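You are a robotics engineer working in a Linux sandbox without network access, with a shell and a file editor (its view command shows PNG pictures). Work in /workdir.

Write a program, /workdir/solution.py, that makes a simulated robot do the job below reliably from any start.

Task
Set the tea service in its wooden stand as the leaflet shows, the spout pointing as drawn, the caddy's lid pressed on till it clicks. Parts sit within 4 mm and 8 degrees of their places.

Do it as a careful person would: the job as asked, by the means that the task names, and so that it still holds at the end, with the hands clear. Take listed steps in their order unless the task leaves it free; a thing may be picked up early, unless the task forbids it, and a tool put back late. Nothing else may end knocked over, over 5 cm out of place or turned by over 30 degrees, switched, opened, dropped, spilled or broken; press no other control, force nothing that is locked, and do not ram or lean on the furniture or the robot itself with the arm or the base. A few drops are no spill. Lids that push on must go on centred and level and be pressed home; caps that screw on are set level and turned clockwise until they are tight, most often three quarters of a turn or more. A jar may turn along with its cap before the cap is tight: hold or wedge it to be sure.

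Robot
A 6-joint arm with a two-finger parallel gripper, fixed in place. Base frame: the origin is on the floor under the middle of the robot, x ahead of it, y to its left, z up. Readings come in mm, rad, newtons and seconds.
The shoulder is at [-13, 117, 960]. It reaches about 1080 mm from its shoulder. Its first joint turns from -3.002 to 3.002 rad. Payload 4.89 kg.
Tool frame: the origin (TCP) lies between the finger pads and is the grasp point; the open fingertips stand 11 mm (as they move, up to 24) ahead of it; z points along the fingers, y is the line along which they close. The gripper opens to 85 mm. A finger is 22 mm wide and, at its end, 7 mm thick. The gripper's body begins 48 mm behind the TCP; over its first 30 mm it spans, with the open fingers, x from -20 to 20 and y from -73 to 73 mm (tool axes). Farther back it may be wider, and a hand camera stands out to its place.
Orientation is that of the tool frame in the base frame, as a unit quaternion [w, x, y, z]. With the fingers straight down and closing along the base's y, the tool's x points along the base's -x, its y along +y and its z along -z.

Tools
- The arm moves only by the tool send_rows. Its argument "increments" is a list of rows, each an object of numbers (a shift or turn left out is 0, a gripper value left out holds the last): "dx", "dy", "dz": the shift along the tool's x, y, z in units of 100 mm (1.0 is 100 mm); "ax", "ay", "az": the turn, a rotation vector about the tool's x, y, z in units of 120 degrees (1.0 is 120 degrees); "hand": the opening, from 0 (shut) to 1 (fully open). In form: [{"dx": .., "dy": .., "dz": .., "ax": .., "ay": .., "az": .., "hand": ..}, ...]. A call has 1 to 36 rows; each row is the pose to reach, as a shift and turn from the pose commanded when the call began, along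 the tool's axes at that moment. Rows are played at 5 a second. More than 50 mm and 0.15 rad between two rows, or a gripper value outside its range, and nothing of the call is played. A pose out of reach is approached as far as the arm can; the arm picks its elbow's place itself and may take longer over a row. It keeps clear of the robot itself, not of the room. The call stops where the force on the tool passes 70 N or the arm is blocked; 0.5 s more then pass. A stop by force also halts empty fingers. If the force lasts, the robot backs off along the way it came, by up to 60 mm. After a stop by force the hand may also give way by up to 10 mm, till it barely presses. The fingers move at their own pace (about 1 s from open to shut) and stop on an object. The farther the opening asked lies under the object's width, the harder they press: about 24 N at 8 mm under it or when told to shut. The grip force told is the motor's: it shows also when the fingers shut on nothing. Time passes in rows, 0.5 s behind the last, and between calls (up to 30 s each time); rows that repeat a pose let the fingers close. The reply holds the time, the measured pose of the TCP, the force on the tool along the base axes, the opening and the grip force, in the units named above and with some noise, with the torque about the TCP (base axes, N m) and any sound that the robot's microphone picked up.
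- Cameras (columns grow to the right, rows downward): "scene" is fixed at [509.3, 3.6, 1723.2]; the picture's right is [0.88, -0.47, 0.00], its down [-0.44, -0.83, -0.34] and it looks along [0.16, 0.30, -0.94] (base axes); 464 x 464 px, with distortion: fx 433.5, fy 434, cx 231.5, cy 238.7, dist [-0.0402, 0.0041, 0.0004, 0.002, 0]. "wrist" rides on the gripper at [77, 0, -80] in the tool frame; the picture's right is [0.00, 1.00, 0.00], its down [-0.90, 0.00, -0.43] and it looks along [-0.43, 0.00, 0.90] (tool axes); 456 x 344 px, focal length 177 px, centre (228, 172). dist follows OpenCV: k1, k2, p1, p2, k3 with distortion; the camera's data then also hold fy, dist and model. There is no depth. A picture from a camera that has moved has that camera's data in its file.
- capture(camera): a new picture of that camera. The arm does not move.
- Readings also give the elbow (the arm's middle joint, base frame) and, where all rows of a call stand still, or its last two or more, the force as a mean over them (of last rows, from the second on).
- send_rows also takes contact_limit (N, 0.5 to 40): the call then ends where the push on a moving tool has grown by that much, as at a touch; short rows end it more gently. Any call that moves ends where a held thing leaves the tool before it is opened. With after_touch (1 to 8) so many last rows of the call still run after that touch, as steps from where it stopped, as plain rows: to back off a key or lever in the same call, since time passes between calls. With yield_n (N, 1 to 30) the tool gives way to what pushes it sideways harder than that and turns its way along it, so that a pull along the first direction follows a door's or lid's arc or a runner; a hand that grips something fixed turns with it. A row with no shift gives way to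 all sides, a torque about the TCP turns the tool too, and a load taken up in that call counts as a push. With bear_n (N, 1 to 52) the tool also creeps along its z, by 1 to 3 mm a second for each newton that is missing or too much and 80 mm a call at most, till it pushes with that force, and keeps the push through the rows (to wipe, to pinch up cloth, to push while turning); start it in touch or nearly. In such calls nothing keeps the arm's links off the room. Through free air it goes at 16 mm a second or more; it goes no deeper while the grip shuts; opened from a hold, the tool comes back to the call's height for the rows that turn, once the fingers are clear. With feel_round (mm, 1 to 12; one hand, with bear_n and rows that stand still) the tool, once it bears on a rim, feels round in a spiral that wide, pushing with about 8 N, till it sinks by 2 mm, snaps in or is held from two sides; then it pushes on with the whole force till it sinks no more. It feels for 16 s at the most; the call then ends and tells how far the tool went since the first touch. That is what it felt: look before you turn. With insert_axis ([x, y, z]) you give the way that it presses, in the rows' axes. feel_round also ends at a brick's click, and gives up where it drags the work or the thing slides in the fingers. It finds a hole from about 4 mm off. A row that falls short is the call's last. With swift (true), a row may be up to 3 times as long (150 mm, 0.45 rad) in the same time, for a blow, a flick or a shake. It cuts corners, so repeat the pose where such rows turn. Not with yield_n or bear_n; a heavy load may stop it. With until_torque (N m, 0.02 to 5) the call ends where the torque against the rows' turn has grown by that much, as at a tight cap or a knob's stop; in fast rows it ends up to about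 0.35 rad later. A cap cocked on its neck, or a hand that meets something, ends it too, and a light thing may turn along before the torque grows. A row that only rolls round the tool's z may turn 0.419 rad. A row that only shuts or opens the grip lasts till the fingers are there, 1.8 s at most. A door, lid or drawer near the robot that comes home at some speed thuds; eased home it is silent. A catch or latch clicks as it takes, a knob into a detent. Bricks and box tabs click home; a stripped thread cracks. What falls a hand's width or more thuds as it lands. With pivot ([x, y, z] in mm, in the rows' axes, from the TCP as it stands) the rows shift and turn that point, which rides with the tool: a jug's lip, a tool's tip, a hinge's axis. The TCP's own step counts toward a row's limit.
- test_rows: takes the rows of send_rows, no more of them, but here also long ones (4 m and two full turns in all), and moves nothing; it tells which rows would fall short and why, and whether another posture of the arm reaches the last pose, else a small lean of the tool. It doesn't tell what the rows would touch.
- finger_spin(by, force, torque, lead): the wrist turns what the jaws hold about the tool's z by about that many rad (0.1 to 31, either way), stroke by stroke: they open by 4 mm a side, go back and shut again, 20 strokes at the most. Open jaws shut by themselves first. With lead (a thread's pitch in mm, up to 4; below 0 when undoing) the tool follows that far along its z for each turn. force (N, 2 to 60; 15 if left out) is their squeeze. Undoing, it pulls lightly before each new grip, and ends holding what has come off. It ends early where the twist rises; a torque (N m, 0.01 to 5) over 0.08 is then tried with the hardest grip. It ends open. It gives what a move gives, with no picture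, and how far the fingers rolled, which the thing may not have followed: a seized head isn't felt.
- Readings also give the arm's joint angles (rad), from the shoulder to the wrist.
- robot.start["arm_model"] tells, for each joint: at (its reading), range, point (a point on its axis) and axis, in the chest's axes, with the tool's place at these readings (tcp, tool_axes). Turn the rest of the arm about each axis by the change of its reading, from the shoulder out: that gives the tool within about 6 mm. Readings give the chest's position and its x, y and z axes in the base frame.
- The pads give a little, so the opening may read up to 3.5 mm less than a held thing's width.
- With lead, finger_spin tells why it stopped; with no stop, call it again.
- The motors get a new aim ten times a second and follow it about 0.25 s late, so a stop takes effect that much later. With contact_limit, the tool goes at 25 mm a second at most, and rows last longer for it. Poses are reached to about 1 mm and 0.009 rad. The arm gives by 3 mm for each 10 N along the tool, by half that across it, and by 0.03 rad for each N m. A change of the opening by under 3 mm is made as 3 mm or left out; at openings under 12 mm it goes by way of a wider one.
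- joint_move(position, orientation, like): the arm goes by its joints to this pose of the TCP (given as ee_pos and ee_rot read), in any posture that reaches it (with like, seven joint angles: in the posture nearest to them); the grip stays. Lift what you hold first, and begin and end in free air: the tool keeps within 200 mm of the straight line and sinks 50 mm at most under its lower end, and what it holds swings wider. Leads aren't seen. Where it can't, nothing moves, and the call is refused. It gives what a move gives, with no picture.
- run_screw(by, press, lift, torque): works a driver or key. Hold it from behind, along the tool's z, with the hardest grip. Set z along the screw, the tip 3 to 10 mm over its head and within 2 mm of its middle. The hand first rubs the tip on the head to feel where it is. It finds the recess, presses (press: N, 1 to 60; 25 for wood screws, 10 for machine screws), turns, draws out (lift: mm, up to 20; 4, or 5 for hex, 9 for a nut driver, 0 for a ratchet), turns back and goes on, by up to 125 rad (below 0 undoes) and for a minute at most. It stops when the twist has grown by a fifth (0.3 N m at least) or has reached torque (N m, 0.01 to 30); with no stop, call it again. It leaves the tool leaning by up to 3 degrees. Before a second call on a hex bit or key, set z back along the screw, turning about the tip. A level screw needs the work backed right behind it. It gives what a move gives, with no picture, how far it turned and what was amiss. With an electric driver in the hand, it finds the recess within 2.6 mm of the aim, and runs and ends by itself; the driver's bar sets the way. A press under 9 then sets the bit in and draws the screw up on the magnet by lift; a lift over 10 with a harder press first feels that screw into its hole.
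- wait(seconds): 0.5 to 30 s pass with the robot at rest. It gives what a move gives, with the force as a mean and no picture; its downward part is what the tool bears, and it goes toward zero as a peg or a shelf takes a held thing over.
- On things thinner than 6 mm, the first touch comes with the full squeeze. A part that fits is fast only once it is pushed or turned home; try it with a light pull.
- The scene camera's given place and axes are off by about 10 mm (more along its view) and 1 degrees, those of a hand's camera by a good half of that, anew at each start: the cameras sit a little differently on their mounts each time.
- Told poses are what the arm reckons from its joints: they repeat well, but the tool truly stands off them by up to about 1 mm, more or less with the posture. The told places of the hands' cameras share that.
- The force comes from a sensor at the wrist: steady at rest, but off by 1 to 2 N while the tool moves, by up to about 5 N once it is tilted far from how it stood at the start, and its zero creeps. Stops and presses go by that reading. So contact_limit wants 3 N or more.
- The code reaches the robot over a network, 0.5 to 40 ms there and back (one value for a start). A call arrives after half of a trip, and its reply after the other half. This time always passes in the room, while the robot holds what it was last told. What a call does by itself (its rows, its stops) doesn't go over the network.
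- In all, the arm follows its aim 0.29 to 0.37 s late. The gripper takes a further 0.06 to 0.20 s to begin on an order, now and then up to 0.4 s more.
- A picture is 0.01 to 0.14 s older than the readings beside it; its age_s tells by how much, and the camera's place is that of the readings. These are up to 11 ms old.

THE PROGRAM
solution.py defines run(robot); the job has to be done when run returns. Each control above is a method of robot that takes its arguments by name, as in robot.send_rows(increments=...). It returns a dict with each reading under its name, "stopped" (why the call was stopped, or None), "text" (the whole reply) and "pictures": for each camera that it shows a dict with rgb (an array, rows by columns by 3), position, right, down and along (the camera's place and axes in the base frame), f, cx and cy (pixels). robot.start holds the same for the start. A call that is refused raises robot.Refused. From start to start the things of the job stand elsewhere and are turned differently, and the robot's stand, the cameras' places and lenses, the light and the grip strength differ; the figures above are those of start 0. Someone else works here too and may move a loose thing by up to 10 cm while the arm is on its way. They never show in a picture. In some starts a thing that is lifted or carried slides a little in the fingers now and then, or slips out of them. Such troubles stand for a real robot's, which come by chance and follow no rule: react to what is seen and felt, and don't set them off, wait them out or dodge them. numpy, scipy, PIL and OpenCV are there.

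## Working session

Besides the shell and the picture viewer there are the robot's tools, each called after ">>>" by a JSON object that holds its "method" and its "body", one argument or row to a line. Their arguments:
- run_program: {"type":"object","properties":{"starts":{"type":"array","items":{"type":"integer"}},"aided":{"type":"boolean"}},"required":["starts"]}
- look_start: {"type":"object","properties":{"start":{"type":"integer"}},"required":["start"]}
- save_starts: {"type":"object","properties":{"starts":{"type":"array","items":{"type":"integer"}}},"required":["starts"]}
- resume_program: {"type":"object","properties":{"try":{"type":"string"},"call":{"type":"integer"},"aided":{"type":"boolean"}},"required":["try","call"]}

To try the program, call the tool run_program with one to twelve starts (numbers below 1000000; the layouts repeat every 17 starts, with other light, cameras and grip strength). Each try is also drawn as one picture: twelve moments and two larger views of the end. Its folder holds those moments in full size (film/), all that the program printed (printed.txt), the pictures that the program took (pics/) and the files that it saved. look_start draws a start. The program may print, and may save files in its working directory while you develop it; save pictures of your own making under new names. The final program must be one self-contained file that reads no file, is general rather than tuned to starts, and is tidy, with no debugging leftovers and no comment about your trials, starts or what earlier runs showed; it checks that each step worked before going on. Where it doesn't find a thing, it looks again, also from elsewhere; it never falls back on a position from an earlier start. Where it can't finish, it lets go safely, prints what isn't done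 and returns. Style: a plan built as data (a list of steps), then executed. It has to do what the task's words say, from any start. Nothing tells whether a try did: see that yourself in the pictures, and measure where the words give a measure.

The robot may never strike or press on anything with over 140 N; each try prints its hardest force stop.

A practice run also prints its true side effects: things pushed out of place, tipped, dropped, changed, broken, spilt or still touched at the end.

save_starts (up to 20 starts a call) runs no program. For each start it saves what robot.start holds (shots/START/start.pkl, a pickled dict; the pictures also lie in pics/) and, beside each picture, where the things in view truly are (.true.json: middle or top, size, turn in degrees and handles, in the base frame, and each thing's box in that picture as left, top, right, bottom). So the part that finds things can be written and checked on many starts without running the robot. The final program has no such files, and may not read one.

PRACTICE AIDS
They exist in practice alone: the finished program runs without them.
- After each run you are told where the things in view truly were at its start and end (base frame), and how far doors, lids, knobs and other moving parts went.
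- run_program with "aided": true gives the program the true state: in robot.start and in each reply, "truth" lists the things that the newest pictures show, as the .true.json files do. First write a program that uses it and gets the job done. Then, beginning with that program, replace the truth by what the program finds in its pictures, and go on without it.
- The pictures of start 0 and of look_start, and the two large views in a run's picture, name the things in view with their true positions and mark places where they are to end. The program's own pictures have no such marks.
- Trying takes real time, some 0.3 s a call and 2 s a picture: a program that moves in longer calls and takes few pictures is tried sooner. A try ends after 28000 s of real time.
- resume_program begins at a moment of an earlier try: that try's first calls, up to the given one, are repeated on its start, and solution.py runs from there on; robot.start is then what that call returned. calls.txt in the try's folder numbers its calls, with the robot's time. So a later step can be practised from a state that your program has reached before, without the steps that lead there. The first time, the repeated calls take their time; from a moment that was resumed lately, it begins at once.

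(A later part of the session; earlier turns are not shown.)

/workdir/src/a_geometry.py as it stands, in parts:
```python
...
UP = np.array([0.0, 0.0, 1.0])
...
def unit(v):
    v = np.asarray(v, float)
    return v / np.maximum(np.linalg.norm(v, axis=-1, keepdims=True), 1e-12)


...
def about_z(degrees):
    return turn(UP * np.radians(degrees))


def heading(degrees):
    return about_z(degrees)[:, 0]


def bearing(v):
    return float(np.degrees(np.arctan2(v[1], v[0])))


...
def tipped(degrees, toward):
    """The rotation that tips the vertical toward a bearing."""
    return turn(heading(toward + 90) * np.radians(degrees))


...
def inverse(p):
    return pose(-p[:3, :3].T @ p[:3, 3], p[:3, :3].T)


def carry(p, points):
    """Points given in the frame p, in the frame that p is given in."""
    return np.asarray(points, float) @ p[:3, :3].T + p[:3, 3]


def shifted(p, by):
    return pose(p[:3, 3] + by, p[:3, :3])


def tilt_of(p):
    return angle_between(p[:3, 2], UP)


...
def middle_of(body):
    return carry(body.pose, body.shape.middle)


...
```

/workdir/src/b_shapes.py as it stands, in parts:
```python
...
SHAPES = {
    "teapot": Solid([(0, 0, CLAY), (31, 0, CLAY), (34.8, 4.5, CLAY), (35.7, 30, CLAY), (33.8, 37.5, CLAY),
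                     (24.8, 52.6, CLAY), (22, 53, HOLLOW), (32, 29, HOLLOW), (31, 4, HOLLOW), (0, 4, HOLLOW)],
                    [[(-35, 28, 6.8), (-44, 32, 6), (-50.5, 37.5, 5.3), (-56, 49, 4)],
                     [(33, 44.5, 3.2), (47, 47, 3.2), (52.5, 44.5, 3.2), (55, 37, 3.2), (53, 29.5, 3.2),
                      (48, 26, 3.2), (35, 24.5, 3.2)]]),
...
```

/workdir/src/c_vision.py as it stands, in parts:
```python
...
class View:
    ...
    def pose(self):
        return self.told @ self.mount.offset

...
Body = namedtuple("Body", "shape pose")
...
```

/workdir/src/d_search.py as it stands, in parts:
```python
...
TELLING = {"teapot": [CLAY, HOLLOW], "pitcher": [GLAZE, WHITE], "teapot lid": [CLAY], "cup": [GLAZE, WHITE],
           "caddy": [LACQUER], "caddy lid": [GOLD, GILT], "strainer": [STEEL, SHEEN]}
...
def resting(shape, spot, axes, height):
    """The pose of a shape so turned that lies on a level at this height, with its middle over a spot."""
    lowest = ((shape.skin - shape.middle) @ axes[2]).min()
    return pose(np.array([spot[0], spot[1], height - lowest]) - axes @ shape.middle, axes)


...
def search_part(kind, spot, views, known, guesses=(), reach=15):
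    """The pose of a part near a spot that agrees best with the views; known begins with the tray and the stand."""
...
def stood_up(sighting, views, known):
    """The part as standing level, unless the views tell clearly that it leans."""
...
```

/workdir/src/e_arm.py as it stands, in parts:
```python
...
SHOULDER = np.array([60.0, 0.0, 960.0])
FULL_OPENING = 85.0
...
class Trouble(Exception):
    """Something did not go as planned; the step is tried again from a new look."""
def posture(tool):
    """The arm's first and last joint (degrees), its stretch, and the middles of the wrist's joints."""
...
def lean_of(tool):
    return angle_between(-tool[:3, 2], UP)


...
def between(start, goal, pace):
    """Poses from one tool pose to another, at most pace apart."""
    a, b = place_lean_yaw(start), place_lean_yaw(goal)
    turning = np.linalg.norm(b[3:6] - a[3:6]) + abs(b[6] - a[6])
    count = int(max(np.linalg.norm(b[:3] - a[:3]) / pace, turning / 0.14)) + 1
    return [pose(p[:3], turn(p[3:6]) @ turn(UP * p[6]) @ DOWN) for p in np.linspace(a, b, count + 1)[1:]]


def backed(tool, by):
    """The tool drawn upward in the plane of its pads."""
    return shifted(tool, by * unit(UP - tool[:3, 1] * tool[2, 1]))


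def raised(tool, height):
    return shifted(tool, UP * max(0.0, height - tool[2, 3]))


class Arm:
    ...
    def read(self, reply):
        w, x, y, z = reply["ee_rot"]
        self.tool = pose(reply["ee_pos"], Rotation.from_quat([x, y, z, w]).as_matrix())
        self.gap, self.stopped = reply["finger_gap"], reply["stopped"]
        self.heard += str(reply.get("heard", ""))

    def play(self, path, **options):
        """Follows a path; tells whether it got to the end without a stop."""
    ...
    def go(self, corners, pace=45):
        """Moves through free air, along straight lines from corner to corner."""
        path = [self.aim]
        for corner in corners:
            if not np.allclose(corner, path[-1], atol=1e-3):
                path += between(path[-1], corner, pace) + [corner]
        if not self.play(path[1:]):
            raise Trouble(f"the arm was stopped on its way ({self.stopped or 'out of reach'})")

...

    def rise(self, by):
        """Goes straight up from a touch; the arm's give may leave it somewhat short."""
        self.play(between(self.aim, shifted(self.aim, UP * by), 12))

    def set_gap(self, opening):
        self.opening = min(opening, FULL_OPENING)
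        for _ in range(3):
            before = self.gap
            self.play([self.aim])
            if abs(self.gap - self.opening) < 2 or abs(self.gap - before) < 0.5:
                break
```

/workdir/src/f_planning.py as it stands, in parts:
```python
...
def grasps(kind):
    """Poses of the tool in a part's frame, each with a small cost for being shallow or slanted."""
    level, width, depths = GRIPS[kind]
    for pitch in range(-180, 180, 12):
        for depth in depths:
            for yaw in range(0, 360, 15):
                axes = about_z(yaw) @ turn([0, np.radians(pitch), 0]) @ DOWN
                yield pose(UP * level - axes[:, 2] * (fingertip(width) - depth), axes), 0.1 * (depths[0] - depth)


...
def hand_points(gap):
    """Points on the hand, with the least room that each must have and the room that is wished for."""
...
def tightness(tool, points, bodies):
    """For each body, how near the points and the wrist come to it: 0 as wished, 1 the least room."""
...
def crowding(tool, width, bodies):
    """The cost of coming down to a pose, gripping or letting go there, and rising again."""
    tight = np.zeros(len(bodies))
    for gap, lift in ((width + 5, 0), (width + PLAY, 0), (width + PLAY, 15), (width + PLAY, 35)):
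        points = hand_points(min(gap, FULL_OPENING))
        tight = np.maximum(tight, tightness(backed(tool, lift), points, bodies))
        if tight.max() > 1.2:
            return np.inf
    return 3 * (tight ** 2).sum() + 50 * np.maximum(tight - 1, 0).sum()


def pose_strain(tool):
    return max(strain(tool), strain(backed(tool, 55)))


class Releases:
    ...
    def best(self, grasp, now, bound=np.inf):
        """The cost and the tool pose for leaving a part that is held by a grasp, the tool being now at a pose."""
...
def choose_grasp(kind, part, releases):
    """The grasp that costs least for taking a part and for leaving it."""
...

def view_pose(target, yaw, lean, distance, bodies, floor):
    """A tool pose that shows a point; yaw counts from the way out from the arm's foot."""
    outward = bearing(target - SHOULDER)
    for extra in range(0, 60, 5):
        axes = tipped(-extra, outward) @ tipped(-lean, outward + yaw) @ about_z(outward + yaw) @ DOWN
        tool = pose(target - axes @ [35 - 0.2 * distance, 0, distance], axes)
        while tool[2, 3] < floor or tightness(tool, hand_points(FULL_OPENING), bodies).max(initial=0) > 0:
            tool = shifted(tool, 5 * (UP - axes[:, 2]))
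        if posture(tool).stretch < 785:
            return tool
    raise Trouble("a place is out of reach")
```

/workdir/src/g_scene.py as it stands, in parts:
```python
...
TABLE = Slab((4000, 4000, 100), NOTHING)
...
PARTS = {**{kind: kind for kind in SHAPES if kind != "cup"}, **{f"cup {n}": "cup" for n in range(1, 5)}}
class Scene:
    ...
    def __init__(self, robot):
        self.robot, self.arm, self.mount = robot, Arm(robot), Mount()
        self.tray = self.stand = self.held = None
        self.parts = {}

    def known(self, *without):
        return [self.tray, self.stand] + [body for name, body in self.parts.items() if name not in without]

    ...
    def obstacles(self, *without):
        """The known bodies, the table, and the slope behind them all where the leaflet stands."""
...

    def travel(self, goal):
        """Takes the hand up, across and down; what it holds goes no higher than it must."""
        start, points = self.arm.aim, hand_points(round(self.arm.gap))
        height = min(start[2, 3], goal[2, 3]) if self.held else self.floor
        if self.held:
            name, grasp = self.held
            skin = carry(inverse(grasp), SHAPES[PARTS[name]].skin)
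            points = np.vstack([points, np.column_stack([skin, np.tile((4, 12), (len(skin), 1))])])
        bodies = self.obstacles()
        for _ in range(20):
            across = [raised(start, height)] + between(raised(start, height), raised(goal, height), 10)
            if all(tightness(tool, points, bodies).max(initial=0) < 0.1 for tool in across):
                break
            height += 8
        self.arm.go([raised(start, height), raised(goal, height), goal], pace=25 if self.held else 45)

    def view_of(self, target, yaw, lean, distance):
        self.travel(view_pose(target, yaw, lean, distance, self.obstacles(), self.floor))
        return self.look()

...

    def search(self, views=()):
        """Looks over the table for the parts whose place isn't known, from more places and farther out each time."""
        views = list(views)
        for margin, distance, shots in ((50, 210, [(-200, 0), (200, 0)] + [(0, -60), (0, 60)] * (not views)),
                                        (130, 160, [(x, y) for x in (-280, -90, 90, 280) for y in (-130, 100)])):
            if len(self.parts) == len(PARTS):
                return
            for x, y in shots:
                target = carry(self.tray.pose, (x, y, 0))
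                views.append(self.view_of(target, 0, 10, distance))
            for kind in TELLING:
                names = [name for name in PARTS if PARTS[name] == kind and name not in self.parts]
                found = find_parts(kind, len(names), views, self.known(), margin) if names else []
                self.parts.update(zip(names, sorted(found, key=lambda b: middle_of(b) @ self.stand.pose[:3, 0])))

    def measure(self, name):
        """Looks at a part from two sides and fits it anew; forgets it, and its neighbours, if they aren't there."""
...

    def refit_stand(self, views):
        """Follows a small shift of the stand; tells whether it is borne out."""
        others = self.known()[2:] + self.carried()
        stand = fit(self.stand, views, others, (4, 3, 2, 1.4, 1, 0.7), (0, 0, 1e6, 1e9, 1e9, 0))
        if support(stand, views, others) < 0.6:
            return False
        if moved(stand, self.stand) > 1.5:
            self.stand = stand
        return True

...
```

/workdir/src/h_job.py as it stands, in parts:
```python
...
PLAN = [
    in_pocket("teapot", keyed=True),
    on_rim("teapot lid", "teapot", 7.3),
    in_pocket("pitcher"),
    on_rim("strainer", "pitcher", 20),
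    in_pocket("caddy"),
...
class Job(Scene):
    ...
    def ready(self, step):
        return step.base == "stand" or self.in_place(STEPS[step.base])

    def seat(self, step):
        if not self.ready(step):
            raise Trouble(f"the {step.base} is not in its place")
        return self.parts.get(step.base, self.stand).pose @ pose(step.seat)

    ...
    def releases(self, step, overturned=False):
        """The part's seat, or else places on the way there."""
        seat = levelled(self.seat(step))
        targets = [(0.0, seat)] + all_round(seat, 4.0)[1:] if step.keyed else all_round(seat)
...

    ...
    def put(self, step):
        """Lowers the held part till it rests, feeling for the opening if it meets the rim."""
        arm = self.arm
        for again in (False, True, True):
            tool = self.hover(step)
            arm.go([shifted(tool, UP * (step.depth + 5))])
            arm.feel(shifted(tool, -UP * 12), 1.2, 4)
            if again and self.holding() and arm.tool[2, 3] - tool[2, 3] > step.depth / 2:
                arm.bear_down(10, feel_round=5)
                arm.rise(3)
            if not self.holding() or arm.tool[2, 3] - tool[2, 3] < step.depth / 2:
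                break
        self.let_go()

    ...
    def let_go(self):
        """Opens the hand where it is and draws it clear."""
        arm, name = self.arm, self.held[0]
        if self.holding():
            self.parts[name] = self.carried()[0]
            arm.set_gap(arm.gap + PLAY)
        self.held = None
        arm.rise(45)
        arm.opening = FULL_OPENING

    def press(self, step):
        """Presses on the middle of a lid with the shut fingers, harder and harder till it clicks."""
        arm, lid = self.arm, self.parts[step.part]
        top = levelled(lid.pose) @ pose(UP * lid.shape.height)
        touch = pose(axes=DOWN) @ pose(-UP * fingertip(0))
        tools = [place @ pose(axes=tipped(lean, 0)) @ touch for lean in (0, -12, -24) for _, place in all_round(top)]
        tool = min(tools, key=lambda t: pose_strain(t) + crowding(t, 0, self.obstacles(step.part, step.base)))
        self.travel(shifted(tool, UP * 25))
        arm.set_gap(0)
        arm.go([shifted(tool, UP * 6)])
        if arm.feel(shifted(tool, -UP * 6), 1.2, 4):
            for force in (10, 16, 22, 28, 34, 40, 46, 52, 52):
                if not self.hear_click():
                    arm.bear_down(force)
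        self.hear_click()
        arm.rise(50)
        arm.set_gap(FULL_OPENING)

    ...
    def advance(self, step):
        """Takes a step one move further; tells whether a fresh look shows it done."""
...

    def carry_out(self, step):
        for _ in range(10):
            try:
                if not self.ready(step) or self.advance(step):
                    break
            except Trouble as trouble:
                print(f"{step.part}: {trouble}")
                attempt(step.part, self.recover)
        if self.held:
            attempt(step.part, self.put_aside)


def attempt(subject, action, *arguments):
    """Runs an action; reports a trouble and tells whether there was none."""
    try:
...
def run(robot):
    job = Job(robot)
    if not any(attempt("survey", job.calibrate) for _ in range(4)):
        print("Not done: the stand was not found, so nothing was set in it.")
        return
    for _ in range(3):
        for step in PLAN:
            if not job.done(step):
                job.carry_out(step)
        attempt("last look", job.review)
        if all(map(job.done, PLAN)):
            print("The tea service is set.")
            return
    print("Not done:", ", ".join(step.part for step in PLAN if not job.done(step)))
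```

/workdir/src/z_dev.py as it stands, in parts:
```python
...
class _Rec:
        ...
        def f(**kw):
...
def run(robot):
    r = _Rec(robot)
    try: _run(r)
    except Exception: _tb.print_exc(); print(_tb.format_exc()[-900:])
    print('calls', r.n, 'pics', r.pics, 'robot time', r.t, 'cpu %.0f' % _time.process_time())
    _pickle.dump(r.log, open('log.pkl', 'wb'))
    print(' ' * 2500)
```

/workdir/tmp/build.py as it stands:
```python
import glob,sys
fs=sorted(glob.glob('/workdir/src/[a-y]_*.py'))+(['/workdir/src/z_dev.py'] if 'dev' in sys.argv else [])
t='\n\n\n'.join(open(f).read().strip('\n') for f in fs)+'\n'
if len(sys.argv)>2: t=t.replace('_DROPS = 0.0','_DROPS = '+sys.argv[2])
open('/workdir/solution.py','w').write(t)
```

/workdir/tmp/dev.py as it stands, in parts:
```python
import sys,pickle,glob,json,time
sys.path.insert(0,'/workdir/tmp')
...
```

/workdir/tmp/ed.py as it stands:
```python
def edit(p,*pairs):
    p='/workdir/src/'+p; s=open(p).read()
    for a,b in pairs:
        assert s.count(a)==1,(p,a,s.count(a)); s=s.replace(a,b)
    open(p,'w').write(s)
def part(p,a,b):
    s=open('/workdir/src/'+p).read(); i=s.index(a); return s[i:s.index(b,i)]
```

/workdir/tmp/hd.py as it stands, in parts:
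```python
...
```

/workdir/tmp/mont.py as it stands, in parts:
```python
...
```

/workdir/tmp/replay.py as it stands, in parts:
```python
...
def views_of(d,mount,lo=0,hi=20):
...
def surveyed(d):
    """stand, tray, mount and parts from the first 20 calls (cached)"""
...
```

```bash
cd /workdir && ls -la runs/011_start111/log.pkl; rm runs/011_start111/log.pkl; python tmp/chk.py 011 170 | awk '/^==/{n=0} n++<22'; grep -v '^ *$' runs/011_start111/printed.txt | sed -n '/measure cup 1/,$p' | head -30 | cut -c1-200
```

```text
-rw-r--r-- 1 agent agent 561240437 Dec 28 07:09 runs/011_start111/log.pkl
== 011_start108 ('OK', np.float64(1.3)) calls 229 pics 75 robot time 447.6 cpu 116 snap@ {'bear_n': 22}
== 011_start109 ('OK', np.float64(2.4)) calls 254 pics 87 robot time 482.2 cpu 125 snap@ {'bear_n': 22}
   caddy: it has moved
   ! #121 search cpu 5 missing [] mount [6.2 1.2 4.9]
== 011_start111  calls 2459 pics 1186 robot time 3771.9 cpu 918 snap@ {'bear_n': 22}
   strainer: the grip missed
   ! #106 search cpu 4 missing [] mount [ 3.6 -1.4  3.8]
   !     #224 {} at [484.5, 472.4, 885.7] F [0.6, -0.7, -1.0] gap 8.8 stopped in row 6: the held thing left the tool; the commanded pose is now the measured one {'heard': 't
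   cup 3: the arm was stopped on its way (stopped in row 6: the held thing left the tool; the commanded pose is now the measured one)
   ! #256 search cpu 9 missing ['cup 3'] mount [ 3.6 -1.4  3.8]
   ! #280 search cpu 9 missing ['cup 3'] mount [ 3.6 -1.4  3.8]
   ! #304 search cpu 9 missing ['cup 3'] mount [ 3.6 -1.4  3.8]
   cup 3: it is not to be seen
   ! #334 search cpu 9 missing ['cup 3'] mount [ 3.6 -1.4  3.8]
   ! #358 search cpu 8 missing ['cup 3'] mount [ 3.6 -1.4  3.8]
   ! #382 search cpu 9 missing ['cup 3'] mount [ 3.6 -1.4  3.8]
   cup 3: it is not to be seen
   ! #412 search cpu 8 missing ['cup 3'] mount [ 3.6 -1.4  3.8]
   ! #436 search cpu 8 missing ['cup 3'] mount [ 3.6 -1.4  3.8]
   ! #460 search cpu 8 missing ['cup 3'] mount [ 3.6 -1.4  3.8]
   cup 3: it is not to be seen
   ! #490 search cpu 8 missing ['cup 3'] mount [ 3.6 -1.4  3.8]
   ! #514 search cpu 9 missing ['cup 3'] mount [ 3.6 -1.4  3.8]
   ! #538 search cpu 9 missing ['cup 3'] mount [ 3.6 -1.4  3.8]
   cup 3: it is not to be seen
   ! #568 search cpu 9 missing ['cup 3'] mount [ 3.6 -1.4  3.8]
== 011_start116 ('OK', np.float64(1.0)) calls 406 pics 158 robot time 738.5 cpu 157 snap@ {'bear_n': 28}
   teapot: no grip is free
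   teapot: no grip is free
   teapot: no grip is free
   teapot: no grip is free
   teapot: no grip is free
   teapot: no grip is free
   teapot: no grip is free
   teapot: no grip is free
   teapot: no grip is free
   teapot: no grip is free
   teapot: no grip is free
   teapot: no grip is free
   teapot: no grip is free
   teapot: no grip is free
   teapot: no grip is free
   ! SLID #355   in hand gap 70.0 moved [ 3.9 -0.   2.9] turn [-0.1  3.3 -1.9] c0.71 e0.69 err [-0.  -0.2  2.9] truetilt 1
#180 t351 measure cup 1 True at [628.8 -34.3 763.1] tilt 0 c0.92 e0.74 err [-0.2 -0.3  0.1] truetilt 0 
   grasp pitch 0 pick lean 0 roll -3 str 459 crowd 1.6 | put lean 0 roll 1 cost 0.0 cpu 1.5
#187   in hand gap 45.5 moved [ 0.5 -0.  -0.4] turn [ 0. -0.  0.] c0.83 e0.74 err [-0.5 -0.3 -0.6] truetilt 0
   stand moved 0.2 [-0.  -0.1 -0. ] e0.82
#189   let go off seat [-0.2  0.6  0.1] gap 45.5
#195 t380 measure cup 1 True at [842.4 107.1 779.2] tilt 3 c0.96 e0.73 err [-0.6  0.1  0.2] truetilt 0 SEAT [-0.   0.6  0.3] yaw -0
#199 t387 measure cup 2 True at [618.1 347.8 762.6] tilt 1 c0.93 e0.72 err [ 0.1 -0.2 -0.4] truetilt 0 
   grasp pitch 0 pick lean 0 roll -10 str 548 crowd 1.6 | put lean 0 roll -24 cost 0.1 cpu 1.6
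#206   in hand gap 45.5 moved [ 0.5 -0.  -0.6] turn [ 0.  -0.1 -0. ] c0.75 e0.72 err [ 0.  -0.5  0. ] truetilt 0
   stand moved 0.2 [-0.   0.1 -0. ] e0.80
#208   let go off seat [ 0.   0.6 -0.2] gap 45.5
#214 t418 measure cup 2 True at [846.4 174.7 778.9] tilt 5 c0.94 e0.71 err [-0.6 -0.3 -0.1] truetilt 0 SEAT [-0.3  0.7  0.1] yaw -0
#218 t425 measure cup 3 True at [509.  471.  756.3] tilt 88 c0.96 e0.77 err [0.  0.  0.3] truetilt 87 
   grasp pitch 36 pick lean 52 roll -145 str 452 crowd 1.6 | put lean 36 roll -124 cost 2.2 cpu 1.8
!     #224 {} at [484.5, 472.4, 885.7] F [0.6, -0.7, -1.0] gap 8.8 stopped in row 6: the held thing left the tool; the commanded pose is now the measured one {'heard': 'thud'}
cup 3: the arm was stopped on its way (stopped in row 6: the held thing left the tool; the commanded pose is now the measured one)
#224   let go off seat [209.4 335.7 117.7] gap 8.8
   stand moved 1.0 [ 0.9 -0.2 -0. ] e0.82
#232 reviewed
! #256 search cpu 9 missing ['cup 3'] mount [ 3.6 -1.4  3.8]
! #280 search cpu 9 missing ['cup 3'] mount [ 3.6 -1.4  3.8]
! #304 search cpu 9 missing ['cup 3'] mount [ 3.6 -1.4  3.8]
cup 3: it is not to be seen
   stand moved 0.8 [ 0.8 -0.1 -0. ] e0.82
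#310 reviewed
! #334 search cpu 9 missing ['cup 3'] mount [ 3.6 -1.4  3.8]
! #358 search cpu 8 missing ['cup 3'] mount [ 3.6 -1.4  3.8]
! #382 search cpu 9 missing ['cup 3'] mount [ 3.6 -1.4  3.8]
cup 3: it is not to be seen
   stand moved 0.7 [ 0.7  0.  -0. ] e0.81
```

View /workdir/runs/011_start111/film.png

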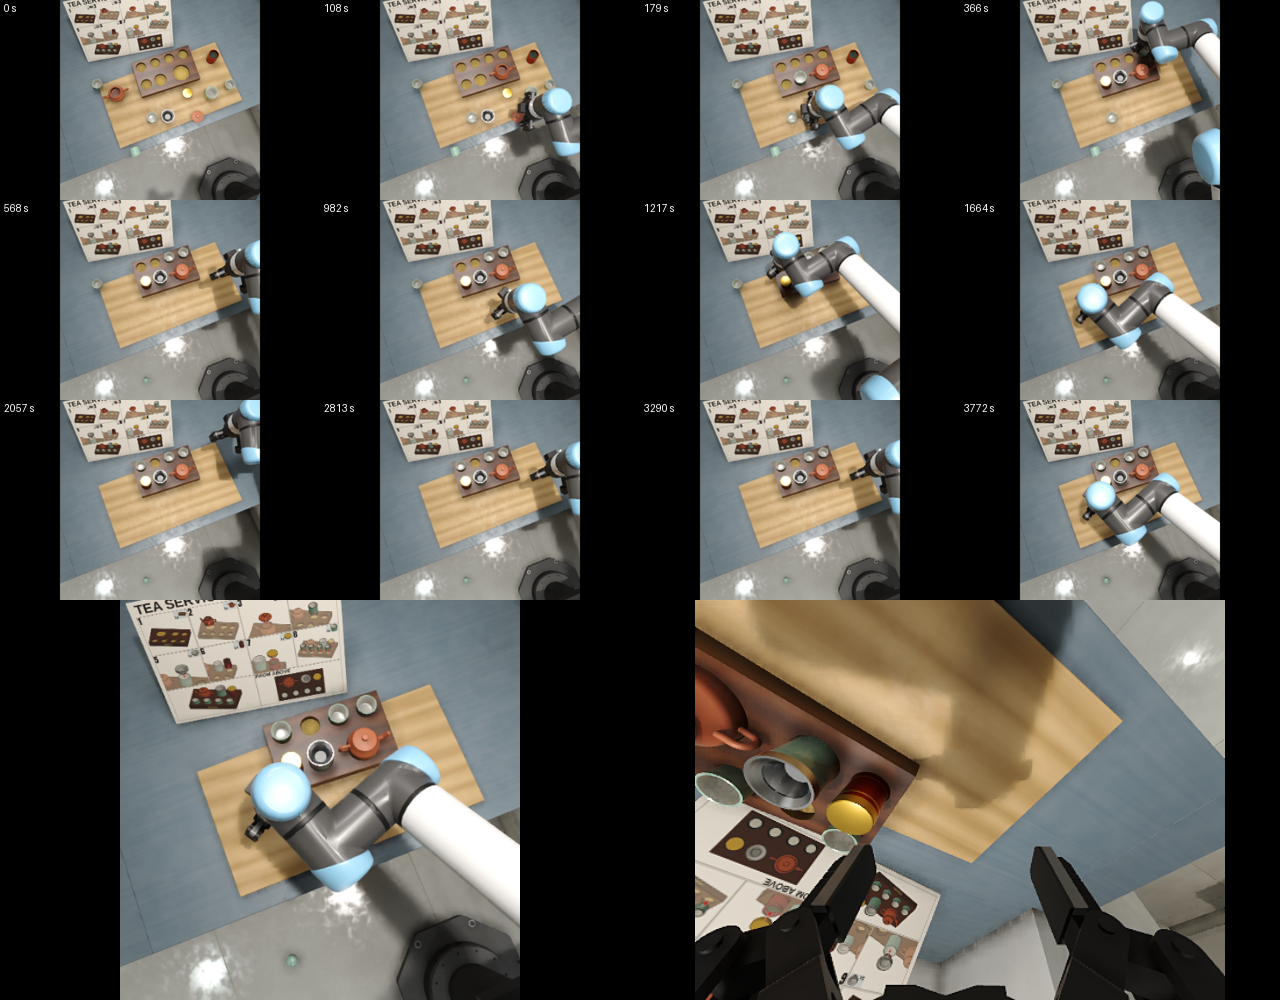

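```bash
cd /workdir && grep -v '^ *$' runs/011_start111/printed.txt | grep -B3 -A6 'grip missed' | cut -c1-200; sed -n '88,92p' runs/011_start111/calls.txt | cut -c1-200; grep -v '^ *$' runs/011_start116/printed.txt | grep -A8 -B1 'grasp pitch' | grep -A9 'measure teapot True at .79' | tail -11 | cut -c1-200
cat > tmp/g1.py <<'EOF'
exec(open('/workdir/tmp/replay.py').read().split("if __name__")[0])
for d in sys.argv[1:]:
    job=surveyed(d); V=views_of(d,job.mount,21,25); vs=list(V.values())
    b=job.parts['teapot']
    s=search_part('teapot',middle_of(b),vs,job.known('teapot'),[b]); b=job.parts['teapot']=stood_up(s,vs,job.known('teapot'))
    print(d,middle_of(b),tilt_of(b.pose),'toward',bearing(b.pose[:3,2]),'yaw',bearing(b.pose[:3,0]),'tray',job.tray.pose[:3,3],bearing(job.tray.pose[:3,0]))
    rel=job.releases(PLAN[0]); bodies=rel.bodies+[b]
    names=['tray','stand']+[n for n in job.parts if n!='teapot']+['table','leaflet','self']
    rows=[]
    for g,extra in grasps('teapot'):
        t=b.pose@g
        if pose_strain(t)==np.inf: continue
        T=np.array([tightness(backed(t,lift),hand_points(gap),bodies) for gap,lift in ((76.4,0),(84.4,0),(84.4,15),(84.4,35))]); tight=T.max(0)
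        rows.append((tight.max(),names[tight.argmax()],T.max(1).argmax(),lean_of(g),lean_of(t),bearing(g[:3,1]),posture(t).stretch,pose_strain(t),extra,rel.best(g,t)[0] if tight.max()<1.3 else 0))
    print(len(rows))
    for r in sorted(rows)[:14]: print('  %.2f %s #%d pitch %.0f lean %.0f yaw %.0f str %.0f strain %.1f extra %.1f rel %.1f'%r)
EOF
OMP_NUM_THREADS=1 python tmp/g1.py 010_start14
```

```text
#78 t174 measure pitcher True at [764.7 250.2 791.3] tilt 1 c0.93 e0.80 err [-0.3 -0.8  0.3] truetilt 0 SEAT [0.3 0.6 0.4] yaw -0
#82 t179 measure strainer True at [600.  279.7 759.1] tilt 1 c0.86 e0.73 err [-0.  -0.3  1.1] truetilt 0 
   grasp pitch 0 pick lean 0 roll -9 str 498 crowd 1.6 | put lean 0 roll -11 cost 0.3 cpu 1.2
strainer: the grip missed
   stand moved 0.5 [ 0.4 -0.2 -0. ] e0.82
#98 t204 measure strainer False at [618.2 265.7 766.6] tilt 51 c-0.33 e0.34 err [ 0.2 37.7  8.6] truetilt 0 
#98 reviewed
! #106 search cpu 4 missing [] mount [ 3.6 -1.4  3.8]
#110 t223 measure strainer True at [618.  227.7 758.6] tilt 1 c0.86 e0.73 err [ 0.  -0.3  0.6] truetilt 0 
   grasp pitch 0 pick lean 0 roll 7 str 492 crowd 1.6 | put lean 0 roll 4 cost 0.3 cpu 1.3
88 192.4 s send_rows
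89 194.4 s send_rows
90 194.5 s capture
91 196.3 s send_rows
92 196.3 s capture
--
#346 t613 measure teapot True at [795.2 642.2 768.3] tilt 14 c0.91 e0.79 err [-1.8 -0.8  0.3] truetilt 14 
   grasp pitch 60 pick lean 63 roll -157 str 804 crowd 15.8 | put lean 60 roll 29 cost 10.1 cpu 0.5
! SLID #355   in hand gap 70.0 moved [ 3.9 -0.   2.9] turn [-0.1  3.3 -1.9] c0.71 e0.69 err [-0.  -0.2  2.9] truetilt 1
#357   in hand gap 70.0 moved [ 0.1  0.  -0. ] turn [ 0.1 -0.5  1.3] c0.73 e0.68 err [-0.3 -0.2  2.2] truetilt 3
#359   let go off seat [ 306.6 -192.4  -11.2] gap 70.0
#365 t660 measure teapot True at [544.5  88.4 771.1] tilt 0 c0.83 e0.76 err [-1.5  0.4  0.1] truetilt 0 
   grasp pitch 0 pick lean 0 roll 65 str 379 crowd 1.4 | put lean 0 roll -69 cost 0.6 cpu 2.0
#373   in hand gap 70.0 moved [ 0.9  0.2 -1. ] turn [ 0.2 -1.   0.4] c0.76 e0.78 err [-0.5 -0.5  0.5] truetilt 0
   stand moved 0.7 [0.6 0.2 0. ] e0.81
#375   let go off seat [0.4 0.3 1.2] gap 70.0
010_start14 [795.92 641.52 768.42] 14.771220124419084 toward 88.38809781710964 yaw -36.823628940055976 tray [649.55 329.37 743.92] 90.01911131120194
80
  1.37 self #0 pitch 36 lean 36 yaw -45 str 797 strain 4.4 extra 0.4 rel 0.0
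  1.37 self #0 pitch 36 lean 36 yaw 135 str 797 strain 3.9 extra 0.4 rel 0.0
  1.39 self #0 pitch 48 lean 47 yaw -45 str 775 strain 3.8 extra 0.4 rel 0.0
  1.39 self #0 pitch 48 lean 47 yaw 135 str 775 strain 3.2 extra 0.4 rel 0.0
  1.41 self #1 pitch 72 lean 57 yaw 45 str 782 strain 4.8 extra 0.0 rel 0.0
  1.42 self #0 pitch 72 lean 57 yaw 45 str 780 strain 4.6 extra 0.4 rel 0.0
  1.44 self #0 pitch 60 lean 45 yaw -135 str 790 strain 3.8 extra 0.0 rel 0.0
  1.44 self #0 pitch 60 lean 45 yaw 45 str 790 strain 4.0 extra 0.0 rel 0.0
  1.44 self #0 pitch 60 lean 45 yaw -135 str 789 strain 3.7 extra 0.4 rel 0.0
  1.44 self #0 pitch 60 lean 45 yaw 45 str 789 strain 3.9 extra 0.4 rel 0.0
  1.45 self #1 pitch 36 lean 36 yaw -45 str 798 strain 4.5 extra 0.0 rel 0.0
  1.45 self #1 pitch 36 lean 36 yaw 135 str 798 strain 4.0 extra 0.0 rel 0.0
  1.53 tray #0 pitch 72 lean 57 yaw -135 str 780 strain 4.4 extra 0.4 rel 0.0
  1.61 self #0 pitch 48 lean 47 yaw -45 str 777 strain 3.9 extra 0.0 rel 0.0
```

```bash
cd /workdir && python - <<'EOF'
exec(open('/workdir/tmp/ed.py').read())
edit('e_arm.py',('''    """The tool drawn upward in the plane of its pads."""
    return shifted(tool, by * unit(UP - tool[:3, 1] * tool[2, 1]))''','''    """The tool drawn back and upward in the plane of its pads."""
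    return shifted(tool, by * unit(UP - tool[:3, 1] * tool[2, 1] - tool[:3, 2]))'''))
edit('f_planning.py',("for yaw in range(0, 360, 15):\n                axes","for yaw in range(0, 360, 5 if len(SHAPES[kind].beads) else 15):\n                axes"))
EOF
cat > tmp/g3.py <<'EOF'
exec(open('/workdir/tmp/dev.py').read())
sh=SHAPES['teapot']; G=[g for g,_ in grasps('teapot')]
for tilt,toward in ((0,0),(16,88),(16,0)):
    out=[]
    for rel in (60,75,90,-82,-75,-60):
        p=resting(sh,SHOULDER+980*heading(41),tipped(tilt,toward)@about_z(41+rel),735 if tilt else 744)
        B=[Body(sh,p),Body(TABLE,pose((0,0,735 if tilt else 744)))]
        C=sorted(((max(posture(p@g).stretch,posture(backed(p@g,55)).stretch),i,g) for i,g in enumerate(G) if lean_of(p@g)<64 and abs(posture(p@g).roll)<165),key=lambda c:c[0])
        c=next((c for c in C if crowding(p@c[2],71.4,B)<6),None)
        out.append('%d:%.0f(p%.0f y%.0f)'%(rel,c[0],lean_of(c[2]),bearing(c[2][:3,1])%180))
    print(tilt,toward,*out,flush=True)
EOF
export OMP_NUM_THREADS=1; python tmp/g1.py 010_start14 & python tmp/g3.py; wait
```

```text
0 0 60:738(p48 y60) 75:761(p48 y60) 90:776(p36 y140) -82:783(p36 y40) -75:773(p48 y120) -60:747(p48 y120)
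16 88 60:758(p48 y60) 75:785(p48 y60) 90:813(p36 y140) -82:819(p48 y120) -75:803(p48 y120) -60:775(p48 y120)
010_start14 [795.92 641.52 768.42] 14.771220124419084 toward 88.38809781710964 yaw -36.823628940055976 tray [649.55 329.37 743.92] 90.01911131120194
256
  0.97 self #0 pitch 48 lean 51 yaw 120 str 806 strain 5.3 extra 0.4 rel 4.6
  0.97 self #0 pitch 48 lean 51 yaw -60 str 806 strain 5.8 extra 0.4 rel 4.6
  1.17 self #0 pitch 36 lean 38 yaw 130 str 806 strain 4.0 extra 0.0 rel 7.4
  1.17 self #0 pitch 36 lean 38 yaw -50 str 806 strain 4.5 extra 0.0 rel 7.6
  1.19 self #0 pitch 36 lean 34 yaw 145 str 784 strain 2.2 extra 0.4 rel 2.6
  1.24 self #0 pitch 48 lean 50 yaw -55 str 797 strain 5.1 extra 0.0 rel 8.8
  1.24 self #0 pitch 48 lean 50 yaw 125 str 797 strain 4.6 extra 0.0 rel 8.6
  1.25 self #0 pitch 36 lean 38 yaw 130 str 805 strain 3.9 extra 0.4 rel 2.6
  1.25 self #0 pitch 36 lean 38 yaw -50 str 805 strain 4.4 extra 0.4 rel 2.7
  1.26 self #0 pitch 60 lean 61 yaw -55 str 793 strain 6.3 extra 0.4 rel 6.5
  1.26 self #0 pitch 48 lean 51 yaw -60 str 807 strain 5.9 extra 0.0 rel 8.8
  1.26 self #0 pitch 48 lean 51 yaw 120 str 807 strain 5.4 extra 0.0 rel 8.6
  1.27 self #0 pitch 48 lean 50 yaw -55 str 795 strain 5.0 extra 0.4 rel 4.6
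  1.27 self #0 pitch 48 lean 50 yaw 125 str 795 strain 4.5 extra 0.4 rel 4.6
16 0 60:766(p48 y60) 75:793(p48 y60) 90:810(p36 y140) -82:809(p48 y120) -75:793(p48 y120) -60:765(p48 y120)
```

```bash
cd /workdir && python - <<'EOF'
exec(open('/workdir/tmp/ed.py').read())
edit('e_arm.py',('''            if not np.allclose(corner, path[-1], atol=1e-3):
                path += between(path[-1], corner, pace) + [corner]
''','''            path += between(path[-1], corner, pace)
'''),
(part('e_arm.py','    def rise(','    def set_gap'),'''    def back_off(self, by):
        """Draws back from a touch; the arm's give may leave it somewhat short."""
        self.play(between(self.aim, backed(self.aim, by), 12))

'''))
edit('f_planning.py',("if tight.max() > 1.2:","if tight.max() > 1.3:"),
('''def view_pose(''','''def lowest_arc(start, goal, points, bodies):
    """Poses along the straight way from start to goal, lifted no more than it takes to pass the bodies."""
    line, needed = [start] + between(start, goal, 10), []
    for tool in line:
        lifts = (shifted(tool, UP * lift) for lift in range(0, 240, 6))
        needed.append(next((t for t in lifts if tightness(t, points, bodies).max(initial=0) < 0.1), tool)[2, 3])
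    steps = np.arange(len(line))
    heights = (np.array(needed) - 12 * np.maximum(np.abs(steps[:, None] - steps) - 2, 0)).max(1)
    return [raised(tool, height) for tool, height in zip(line, heights)]


def view_pose('''))
edit('g_scene.py',
(part('g_scene.py','    def travel(','    def view_of'),'''    def travel(self, goal):
        """Takes the hand up, across and down; what it holds goes no higher than it must."""
        arm = self.arm
        if self.held:
            name, grasp = self.held
            skin = carry(inverse(grasp), SHAPES[PARTS[name]].skin)
            points = np.vstack([hand_points(round(arm.gap)), np.column_stack([skin, np.tile((4, 12), (len(skin), 1))])])
            arc, stride = lowest_arc(arm.aim, goal, points, self.obstacles()), 2
        else:
            ends = raised(arm.aim, self.floor), raised(goal, self.floor)
            arc, stride = lowest_arc(*ends, hand_points(FULL_OPENING), self.obstacles()), 4
        arm.go([arc[0], *arc[:-1:stride], arc[-1], arc[-1], goal], pace=12 * stride)

'''),
("        self.parts = {}\n","        self.parts, self.searches = {}, 0\n"),
(part('g_scene.py','    def search(','            for kind in TELLING'),'''    def search(self, views=()):
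        """Looks over the table for the parts whose place isn't known, from more places and farther out each time."""
        views, yaw = list(views), (0, -40, 40)[self.searches % 3]
        for margin, distance, shots in ((50, 210, [(-200, 0), (200, 0)] + [(0, -60), (0, 60)] * (not views)),
                                        (130, 160, [(x, y) for x in (-280, -90, 90, 280) for y in (-130, 100)]),
                                        (280, 240, [(x, y) for x in (380, -380) for y in (-100, 100)])):
            if len(self.parts) == len(PARTS):
                return
            views += [self.view_of(carry(self.tray.pose, (x, y, 0)), yaw, 10, distance) for x, y in shots]
'''),
("key=lambda b: middle_of(b) @ self.stand.pose[:3, 0])))\n","key=lambda b: middle_of(b) @ self.stand.pose[:3, 0])))\n        self.searches += 1\n"),
(part('g_scene.py','        for _ in range(3):\n            self.search()','    def refit_stand'),'''        for _ in range(3):
            self.search()
            if name not in self.parts:
                break
            count = len(self.parts)
            self.measure(name)
            if len(self.parts) == count:
                break
        if name not in self.parts:
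            raise Trouble("it is not to be seen")

'''))
edit('e_arm.py',("np.linalg.norm(b[:3] - a[:3]) / pace, turning / 0.14)","np.linalg.norm(b[:3] - a[:3]) / pace, turning / 0.145)"))
edit('h_job.py',("                arm.rise(3)\n","                arm.back_off(3)\n"),("arm.rise(45)","arm.back_off(45)"),("arm.rise(50)","arm.back_off(50)"),
(part('h_job.py','    def carry_out(','        if self.held:\n            attempt'),'''    def carry_out(self, step):
        """Works at a step till it is done, or till the same trouble has come up four times."""
        troubles = []
        for _ in range(12):
            try:
                if not self.ready(step) or self.advance(step):
                    break
            except Trouble as trouble:
                print(f"{step.part}: {trouble}")
                attempt(step.part, self.recover)
                troubles.append(str(trouble))
                if troubles.count(str(trouble)) == 4:
                    break
'''))
edit('z_dev.py',("    _pickle.dump(r.log,","    _pickle.dump(r.log[:500],"))
EOF
grep -n "arm.go(" src/*.py; cat > tmp/g10.py <<'EOF'
exec(open('/workdir/tmp/replay.py').read().split("if __name__")[0])
job=surveyed('010_start9')
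for st in PLAN[:6]: job.parts[st.part]=Body(SHAPES[st.part],job.seat(st))
st=PLAN[8]; b=job.parts['cup 3']; g=choose_grasp('cup',b,job.releases(st)); t=b.pose@g
job.parts.pop('cup 3'); job.held=('cup 3',g); job.arm.aim=job.arm.tool=t; job.arm.gap=45
u=job.releases(st).best(g,t)[1]
job.arm.play=lambda path,**k: [print(p[:3,3].round(),'lean %.0f'%lean_of(p),end=' | ') for p in path] and True
t0=time.time(); job.travel(shifted(u,UP*30)); print(time.time()-t0)
EOF
OMP_NUM_THREADS=1 python tmp/g10.py
```

```text
src/g_scene.py:54:        arm.go([arc[0], *arc[:-1:stride], arc[-1], arc[-1], goal], pace=12 * stride)
src/g_scene.py:63:            self.arm.go([raised(self.arm.aim, 1000), pose(SHOULDER + 560 * heading(toward) + 160 * UP, DOWN)])
src/h_job.py:119:            arm.go([shifted(tool, UP * (step.depth + 5))])
src/h_job.py:150:        arm.go([shifted(tool, UP * 6)])
src/h_job.py:185:        arm.go([raised(arm.aim, self.floor)], pace=15)
[484. 472. 777.] lean 40 | [484. 472. 791.] lean 40 | [484. 472. 791.] lean 40 | [500. 461. 792.] lean 38 | [517. 451. 792.] lean 36 | [533. 440. 794.] lean 34 | [549. 430. 797.] lean 33 | [566. 419. 799.] lean 32 | [574. 414. 810.] lean 31 | [582. 409. 821.] lean 30 | [598. 398. 824.] lean 30 | [615. 388. 827.] lean 29 | [631. 377. 827.] lean 29 | [648. 367. 827.] lean 29 | [664. 356. 835.] lean 29 | [672. 351. 847.] lean 29 | [680. 346. 859.] lean 30 | [688. 340. 869.] lean 30 | [697. 335. 879.] lean 30 | [705. 330. 886.] lean 31 | [713. 325. 894.] lean 32 | [729. 314. 897.] lean 33 | [746. 303. 898.] lean 35 | [762. 293. 898.] lean 36 | [778. 282. 897.] lean 38 | [795. 272. 897.] lean 40 | [811. 261. 894.] lean 42 | [828. 251. 885.] lean 45 | [836. 245. 873.] lean 46 | [844. 240. 861.] lean 47 | [852. 235. 849.] lean 48 | [852. 235. 849.]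 lean 48 | [852. 235. 833.] lean 48 | 0.625004768371582
```

```bash
cd /workdir && python tmp/build.py dev 0.3
```

```text
(no output)
```

>>> {"method": "run_program", "body": {
  "starts": [120,121,122,128,133,135],
  "aided": true
}}

```text
start 120: the program ran to its end; ended at 2907 s after 1522 calls; force stops 0; side effects: none; picture: runs/012_start120/film.png
truly, at the start (base frame, mm): wooden tea stand middle [800.0, 248.0, 760.0], turned -90.0 degrees; clay teapot middle [864.0, 542.0, 771.0], turned -90.0 degrees; tea pitcher middle [783.0, 48.0, 775.0], turned -6.0 degrees; tea caddy middle [850.0, 65.0, 775.0], turned -90.0 degrees; small tea cup middle [729.0, 514.0, 763.0], turned -135.0 degrees; small tea cup middle [602.0, 500.0, 763.0], turned -74.0 degrees; small tea cup middle [655.0, 425.0, 763.0], turned -90.0 degrees; small tea cup middle [678.0, 54.0, 763.0], turned -147.0 degrees; teapot lid middle [635.0, 232.0, 758.0], turned 101.0 degrees; tea strainer middle [651.0, 338.0, 758.0], turned 149.0 degrees; caddy lid middle [668.0, 153.0, 753.0], turned -84.0 degrees
truly, at the end (base frame, mm): wooden tea stand middle [800.0, 248.0, 760.0], turned -90.0 degrees; clay teapot middle [834.0, 315.0, 787.0], turned -90.0 degrees; tea pitcher middle [836.0, 213.0, 791.0], turned -7.0 degrees; tea caddy middle [837.0, 145.0, 791.0], turned -67.0 degrees; small tea cup middle [752.0, 350.0, 779.0], turned -141.0 degrees; small tea cup middle [750.0, 283.0, 779.0], turned -77.0 degrees; small tea cup middle [750.0, 214.0, 779.0], turned -93.0 degrees; small tea cup middle [750.0, 147.0, 779.0], turned -3.0 degrees; teapot lid middle [833.0, 316.0, 820.0], turned 102.0 degrees; tea strainer middle [836.0, 213.0, 817.0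], turned 149.0 degrees; caddy lid middle [793.0, 160.0, 785.0], turned -121.0 degrees; tea things board middle [750.0, 280.0, 739.0], turned -90.0 degrees; tea service leaflet middle [1063.0, 336.0, 868.0], turned -88.0 degrees

start 121: the program ran to its end; ended at 794 s after 412 calls; force stops 0; side effects: none; picture: runs/012_start121/film.png
truly, at the start (base frame, mm): wooden tea stand middle [777.0, 255.0, 760.0], turned -99.0 degrees; clay teapot middle [778.0, 505.0, 771.0], turned -90.0 degrees; tea pitcher middle [717.0, 55.0, 775.0], turned -100.0 degrees; tea caddy middle [809.0, 36.0, 775.0], turned 155.0 degrees; small tea cup middle [676.0, 478.0, 763.0], turned -69.0 degrees; small tea cup middle [508.0, 501.0, 756.0], turned -79.0 degrees; small tea cup middle [558.0, 424.0, 763.0], turned 93.0 degrees; small tea cup middle [636.0, 16.0, 763.0], turned 101.0 degrees; teapot lid middle [600.0, 230.0, 758.0], turned -90.0 degrees; tea strainer middle [570.0, 320.0, 758.0], turned 165.0 degrees; caddy lid middle [553.0, 145.0, 753.0], turned -120.0 degrees; tea things board middle [699.0, 275.0, 739.0], turned -90.0 degrees
truly, at the end (base frame, mm): wooden tea stand middle [778.0, 255.0, 760.0], turned -99.0 degrees; clay teapot middle [821.0, 315.0, 787.0], turned -99.0 degrees; tea pitcher middle [807.0, 214.0, 791.0], turned -81.0 degrees; tea caddy middle [797.0, 148.0, 791.0], turned -170.0 degrees; small tea cup middle [744.0, 364.0, 779.0], turned -87.0 degrees; small tea cup middle [732.0, 296.0, 779.0], turned 173.0 degrees; small tea cup middle [662.0, 283.0, 765.0], turned 32.0 degrees; teapot lid middle [820.0, 315.0, 820.0], turned -85.0 degrees; tea strainer middle [807.0, 214.0, 817.0], turned 155.0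 degrees; caddy lid middle [797.0, 148.0, 824.0], turned -101.0 degrees; tea things board middle [699.0, 275.0, 739.0], turned -90.0 degrees; tea service leaflet middle [1027.0, 287.0, 868.0], turned -83.0 degrees

start 122: the program ran to its end; ended at 7891 s after 2347 calls; force stops 0; side effects: none; picture: runs/012_start122/film.png
truly, at the start (base frame, mm): wooden tea stand middle [755.0, 280.0, 760.0], turned -90.0 degrees; clay teapot middle [840.0, 588.0, 769.0], turned -122.0 degrees; tea pitcher middle [714.0, 92.0, 775.0], turned -90.0 degrees; tea caddy middle [795.0, 28.0, 775.0], turned 120.0 degrees; small tea cup middle [685.0, 500.0, 763.0], turned -90.0 degrees; small tea cup middle [561.0, 577.0, 763.0], turned -69.0 degrees; small tea cup middle [565.0, 434.0, 763.0], turned 151.0 degrees; small tea cup middle [564.0, 25.0, 763.0], turned 78.0 degrees; teapot lid middle [620.0, 201.0, 758.0], turned -29.0 degrees; tea strainer middle [600.0, 295.0, 758.0], turned 177.0 degrees; caddy lid middle [538.0, 107.0, 751.0], turned -83.0 degrees; tea things board middle [700.0, 280.0, 739.0], turned -90.0 degrees
truly, at the end (base frame, mm): wooden tea stand middle [755.0, 280.0, 760.0], turned -90.0 degrees; clay teapot middle [788.0, 346.0, 787.0], turned -90.0 degrees; tea pitcher middle [791.0, 243.0, 791.0], turned -91.0 degrees; tea caddy middle [791.0, 176.0, 791.0], turned 104.0 degrees; small tea cup middle [706.0, 313.0, 779.0], turned -90.0 degrees; small tea cup middle [704.0, 382.0, 779.0], turned -69.0 degrees; small tea cup middle [-134.0, 446.0, 19.0], turned 171.0 degrees; small tea cup middle [705.0, 178.0, 779.0], turned 91.0 degrees; teapot lid middle [787.0, 346.0, 820.0], turned 29.0 degrees; tea strainer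 middle [715.0, 245.0, 793.0], turned 107.0 degrees; caddy lid middle [791.0, 176.0, 824.0], turned -119.0 degrees; tea things board middle [700.0, 280.0, 739.0], turned -90.0 degrees

start 128: the program ran to its end; ended at 2006 s after 1044 calls; force stops 0; side effects: none; picture: runs/012_start128/film.png
truly, at the start (base frame, mm): wooden tea stand middle [799.0, 212.0, 760.0], turned 87.0 degrees; clay teapot middle [780.0, 459.0, 771.0], turned -90.0 degrees; tea pitcher middle [621.0, 64.0, 775.0], turned -168.0 degrees; tea caddy middle [779.0, -14.0, 775.0], turned 88.0 degrees; small tea cup middle [854.0, 525.0, 763.0], turned -171.0 degrees; small tea cup middle [509.0, 471.0, 756.0], turned -92.0 degrees; small tea cup middle [618.0, 348.0, 763.0], turned -90.0 degrees; small tea cup middle [629.0, -34.0, 763.0], turned -50.0 degrees; teapot lid middle [551.0, 156.0, 758.0], turned 122.0 degrees; tea strainer middle [600.0, 280.0, 758.0], turned -90.0 degrees; caddy lid middle [666.0, 157.0, 753.0], turned 83.0 degrees
truly, at the end (base frame, mm): wooden tea stand middle [799.0, 212.0, 760.0], turned 87.0 degrees; clay teapot middle [764.0, 147.0, 787.0], turned 86.0 degrees; tea pitcher middle [765.0, 250.0, 791.0], turned -154.0 degrees; tea caddy middle [769.0, 316.0, 791.0], turned 127.0 degrees; small tea cup middle [898.0, 488.0, 756.0], turned 174.0 degrees; small tea cup middle [851.0, 243.0, 779.0], turned -113.0 degrees; small tea cup middle [847.0, 175.0, 779.0], turned -52.0 degrees; small tea cup middle [843.0, 108.0, 779.0], turned -28.0 degrees; teapot lid middle [763.0, 147.0, 820.0], turned 117.0 degrees; tea strainer middle [766.0, 250.0, 817.0], turned -99.0 degrees; caddy lid middle [769.0, 316.0, 825.0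], turned 101.0 degrees; tea things board middle [700.0, 230.0, 739.0], turned -90.0 degrees; tea service leaflet middle [1043.0, 313.0, 868.0], turned -101.0 degrees

start 133: the program ran to its end; ended at 2029 s after 1040 calls; force stops 0; side effects: none; picture: runs/012_start133/film.png
truly, at the start (base frame, mm): wooden tea stand middle [705.0, 330.0, 760.0], turned -90.0 degrees; clay teapot middle [796.0, 642.0, 768.0], turned -36.0 degrees; tea pitcher middle [481.0, 135.0, 772.0], turned 50.0 degrees; tea caddy middle [733.0, 74.0, 775.0], turned -89.0 degrees; small tea cup middle [458.0, 594.0, 756.0], turned 111.0 degrees; small tea cup middle [574.0, 568.0, 763.0], turned -173.0 degrees; small tea cup middle [521.0, 488.0, 763.0], turned -160.0 degrees; small tea cup middle [584.0, 82.0, 763.0], turned 46.0 degrees; teapot lid middle [483.0, 272.0, 755.0], turned -70.0 degrees; tea strainer middle [570.0, 380.0, 758.0], turned 108.0 degrees; caddy lid middle [575.0, 163.0, 753.0], turned 26.0 degrees; tea things board middle [650.0, 330.0, 739.0], turned -90.0 degrees
truly, at the end (base frame, mm): wooden tea stand middle [705.0, 330.0, 760.0], turned -90.0 degrees; clay teapot middle [738.0, 396.0, 787.0], turned -88.0 degrees; tea pitcher middle [742.0, 295.0, 791.0], turned 82.0 degrees; tea caddy middle [741.0, 227.0, 791.0], turned -74.0 degrees; small tea cup middle [654.0, 432.0, 779.0], turned 173.0 degrees; small tea cup middle [654.0, 365.0, 779.0], turned -97.0 degrees; small tea cup middle [656.0, 297.0, 779.0], turned -151.0 degrees; small tea cup middle [654.0, 229.0, 779.0], turned 62.0 degrees; teapot lid middle [738.0, 396.0, 820.0], turned -79.0 degrees; tea strainer middle [741.0, 295.0, 817.0], turned 104.0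 degrees; caddy lid middle [741.0, 227.0, 824.0], turned 39.0 degrees; tea things board middle [650.0, 330.0, 739.0], turned -90.0 degrees; tea service leaflet middle [995.0, 265.0, 868.0], turned -102.0 degrees

start 135: the program ran to its end; ended at 1382 s after 719 calls; force stops 0; side effects: none; picture: runs/012_start135/film.png
truly, at the start (base frame, mm): wooden tea stand middle [805.0, 330.0, 760.0], turned -90.0 degrees; clay teapot middle [830.0, 559.0, 771.0], turned -90.0 degrees; tea pitcher middle [828.0, 73.0, 775.0], turned -35.0 degrees; tea caddy middle [681.0, 138.0, 775.0], turned 117.0 degrees; small tea cup middle [681.0, 544.0, 763.0], turned -69.0 degrees; small tea cup middle [560.0, 573.0, 756.0], turned 87.0 degrees; small tea cup middle [598.0, 469.0, 763.0], turned -137.0 degrees; small tea cup middle [560.0, 110.0, 756.0], turned -85.0 degrees; teapot lid middle [663.0, 289.0, 758.0], turned -59.0 degrees; tea strainer middle [597.0, 380.0, 758.0], turned 52.0 degrees; caddy lid middle [598.0, 199.0, 753.0], turned -59.0 degrees
truly, at the end (base frame, mm): wooden tea stand middle [805.0, 330.0, 760.0], turned -90.0 degrees; clay teapot middle [839.0, 396.0, 787.0], turned -90.0 degrees; tea pitcher middle [841.0, 294.0, 791.0], turned 13.0 degrees; tea caddy middle [840.0, 227.0, 791.0], turned 114.0 degrees; small tea cup middle [756.0, 363.0, 779.0], turned -169.0 degrees; small tea cup middle [756.0, 431.0, 779.0], turned 44.0 degrees; small tea cup middle [755.0, 296.0, 779.0], turned -135.0 degrees; small tea cup middle [754.0, 228.0, 779.0], turned -154.0 degrees; teapot lid middle [839.0, 397.0, 820.0], turned -52.0 degrees; tea strainer middle [840.0, 295.0, 817.0], turned 70.0 degrees; caddy lid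 middle [840.0, 227.0, 824.0], turned -70.0 degrees; tea things board middle [750.0, 330.0, 739.0], turned -90.0 degrees; tea service leaflet middle [1107.0, 392.0, 868.0], turned -78.0 degrees
```

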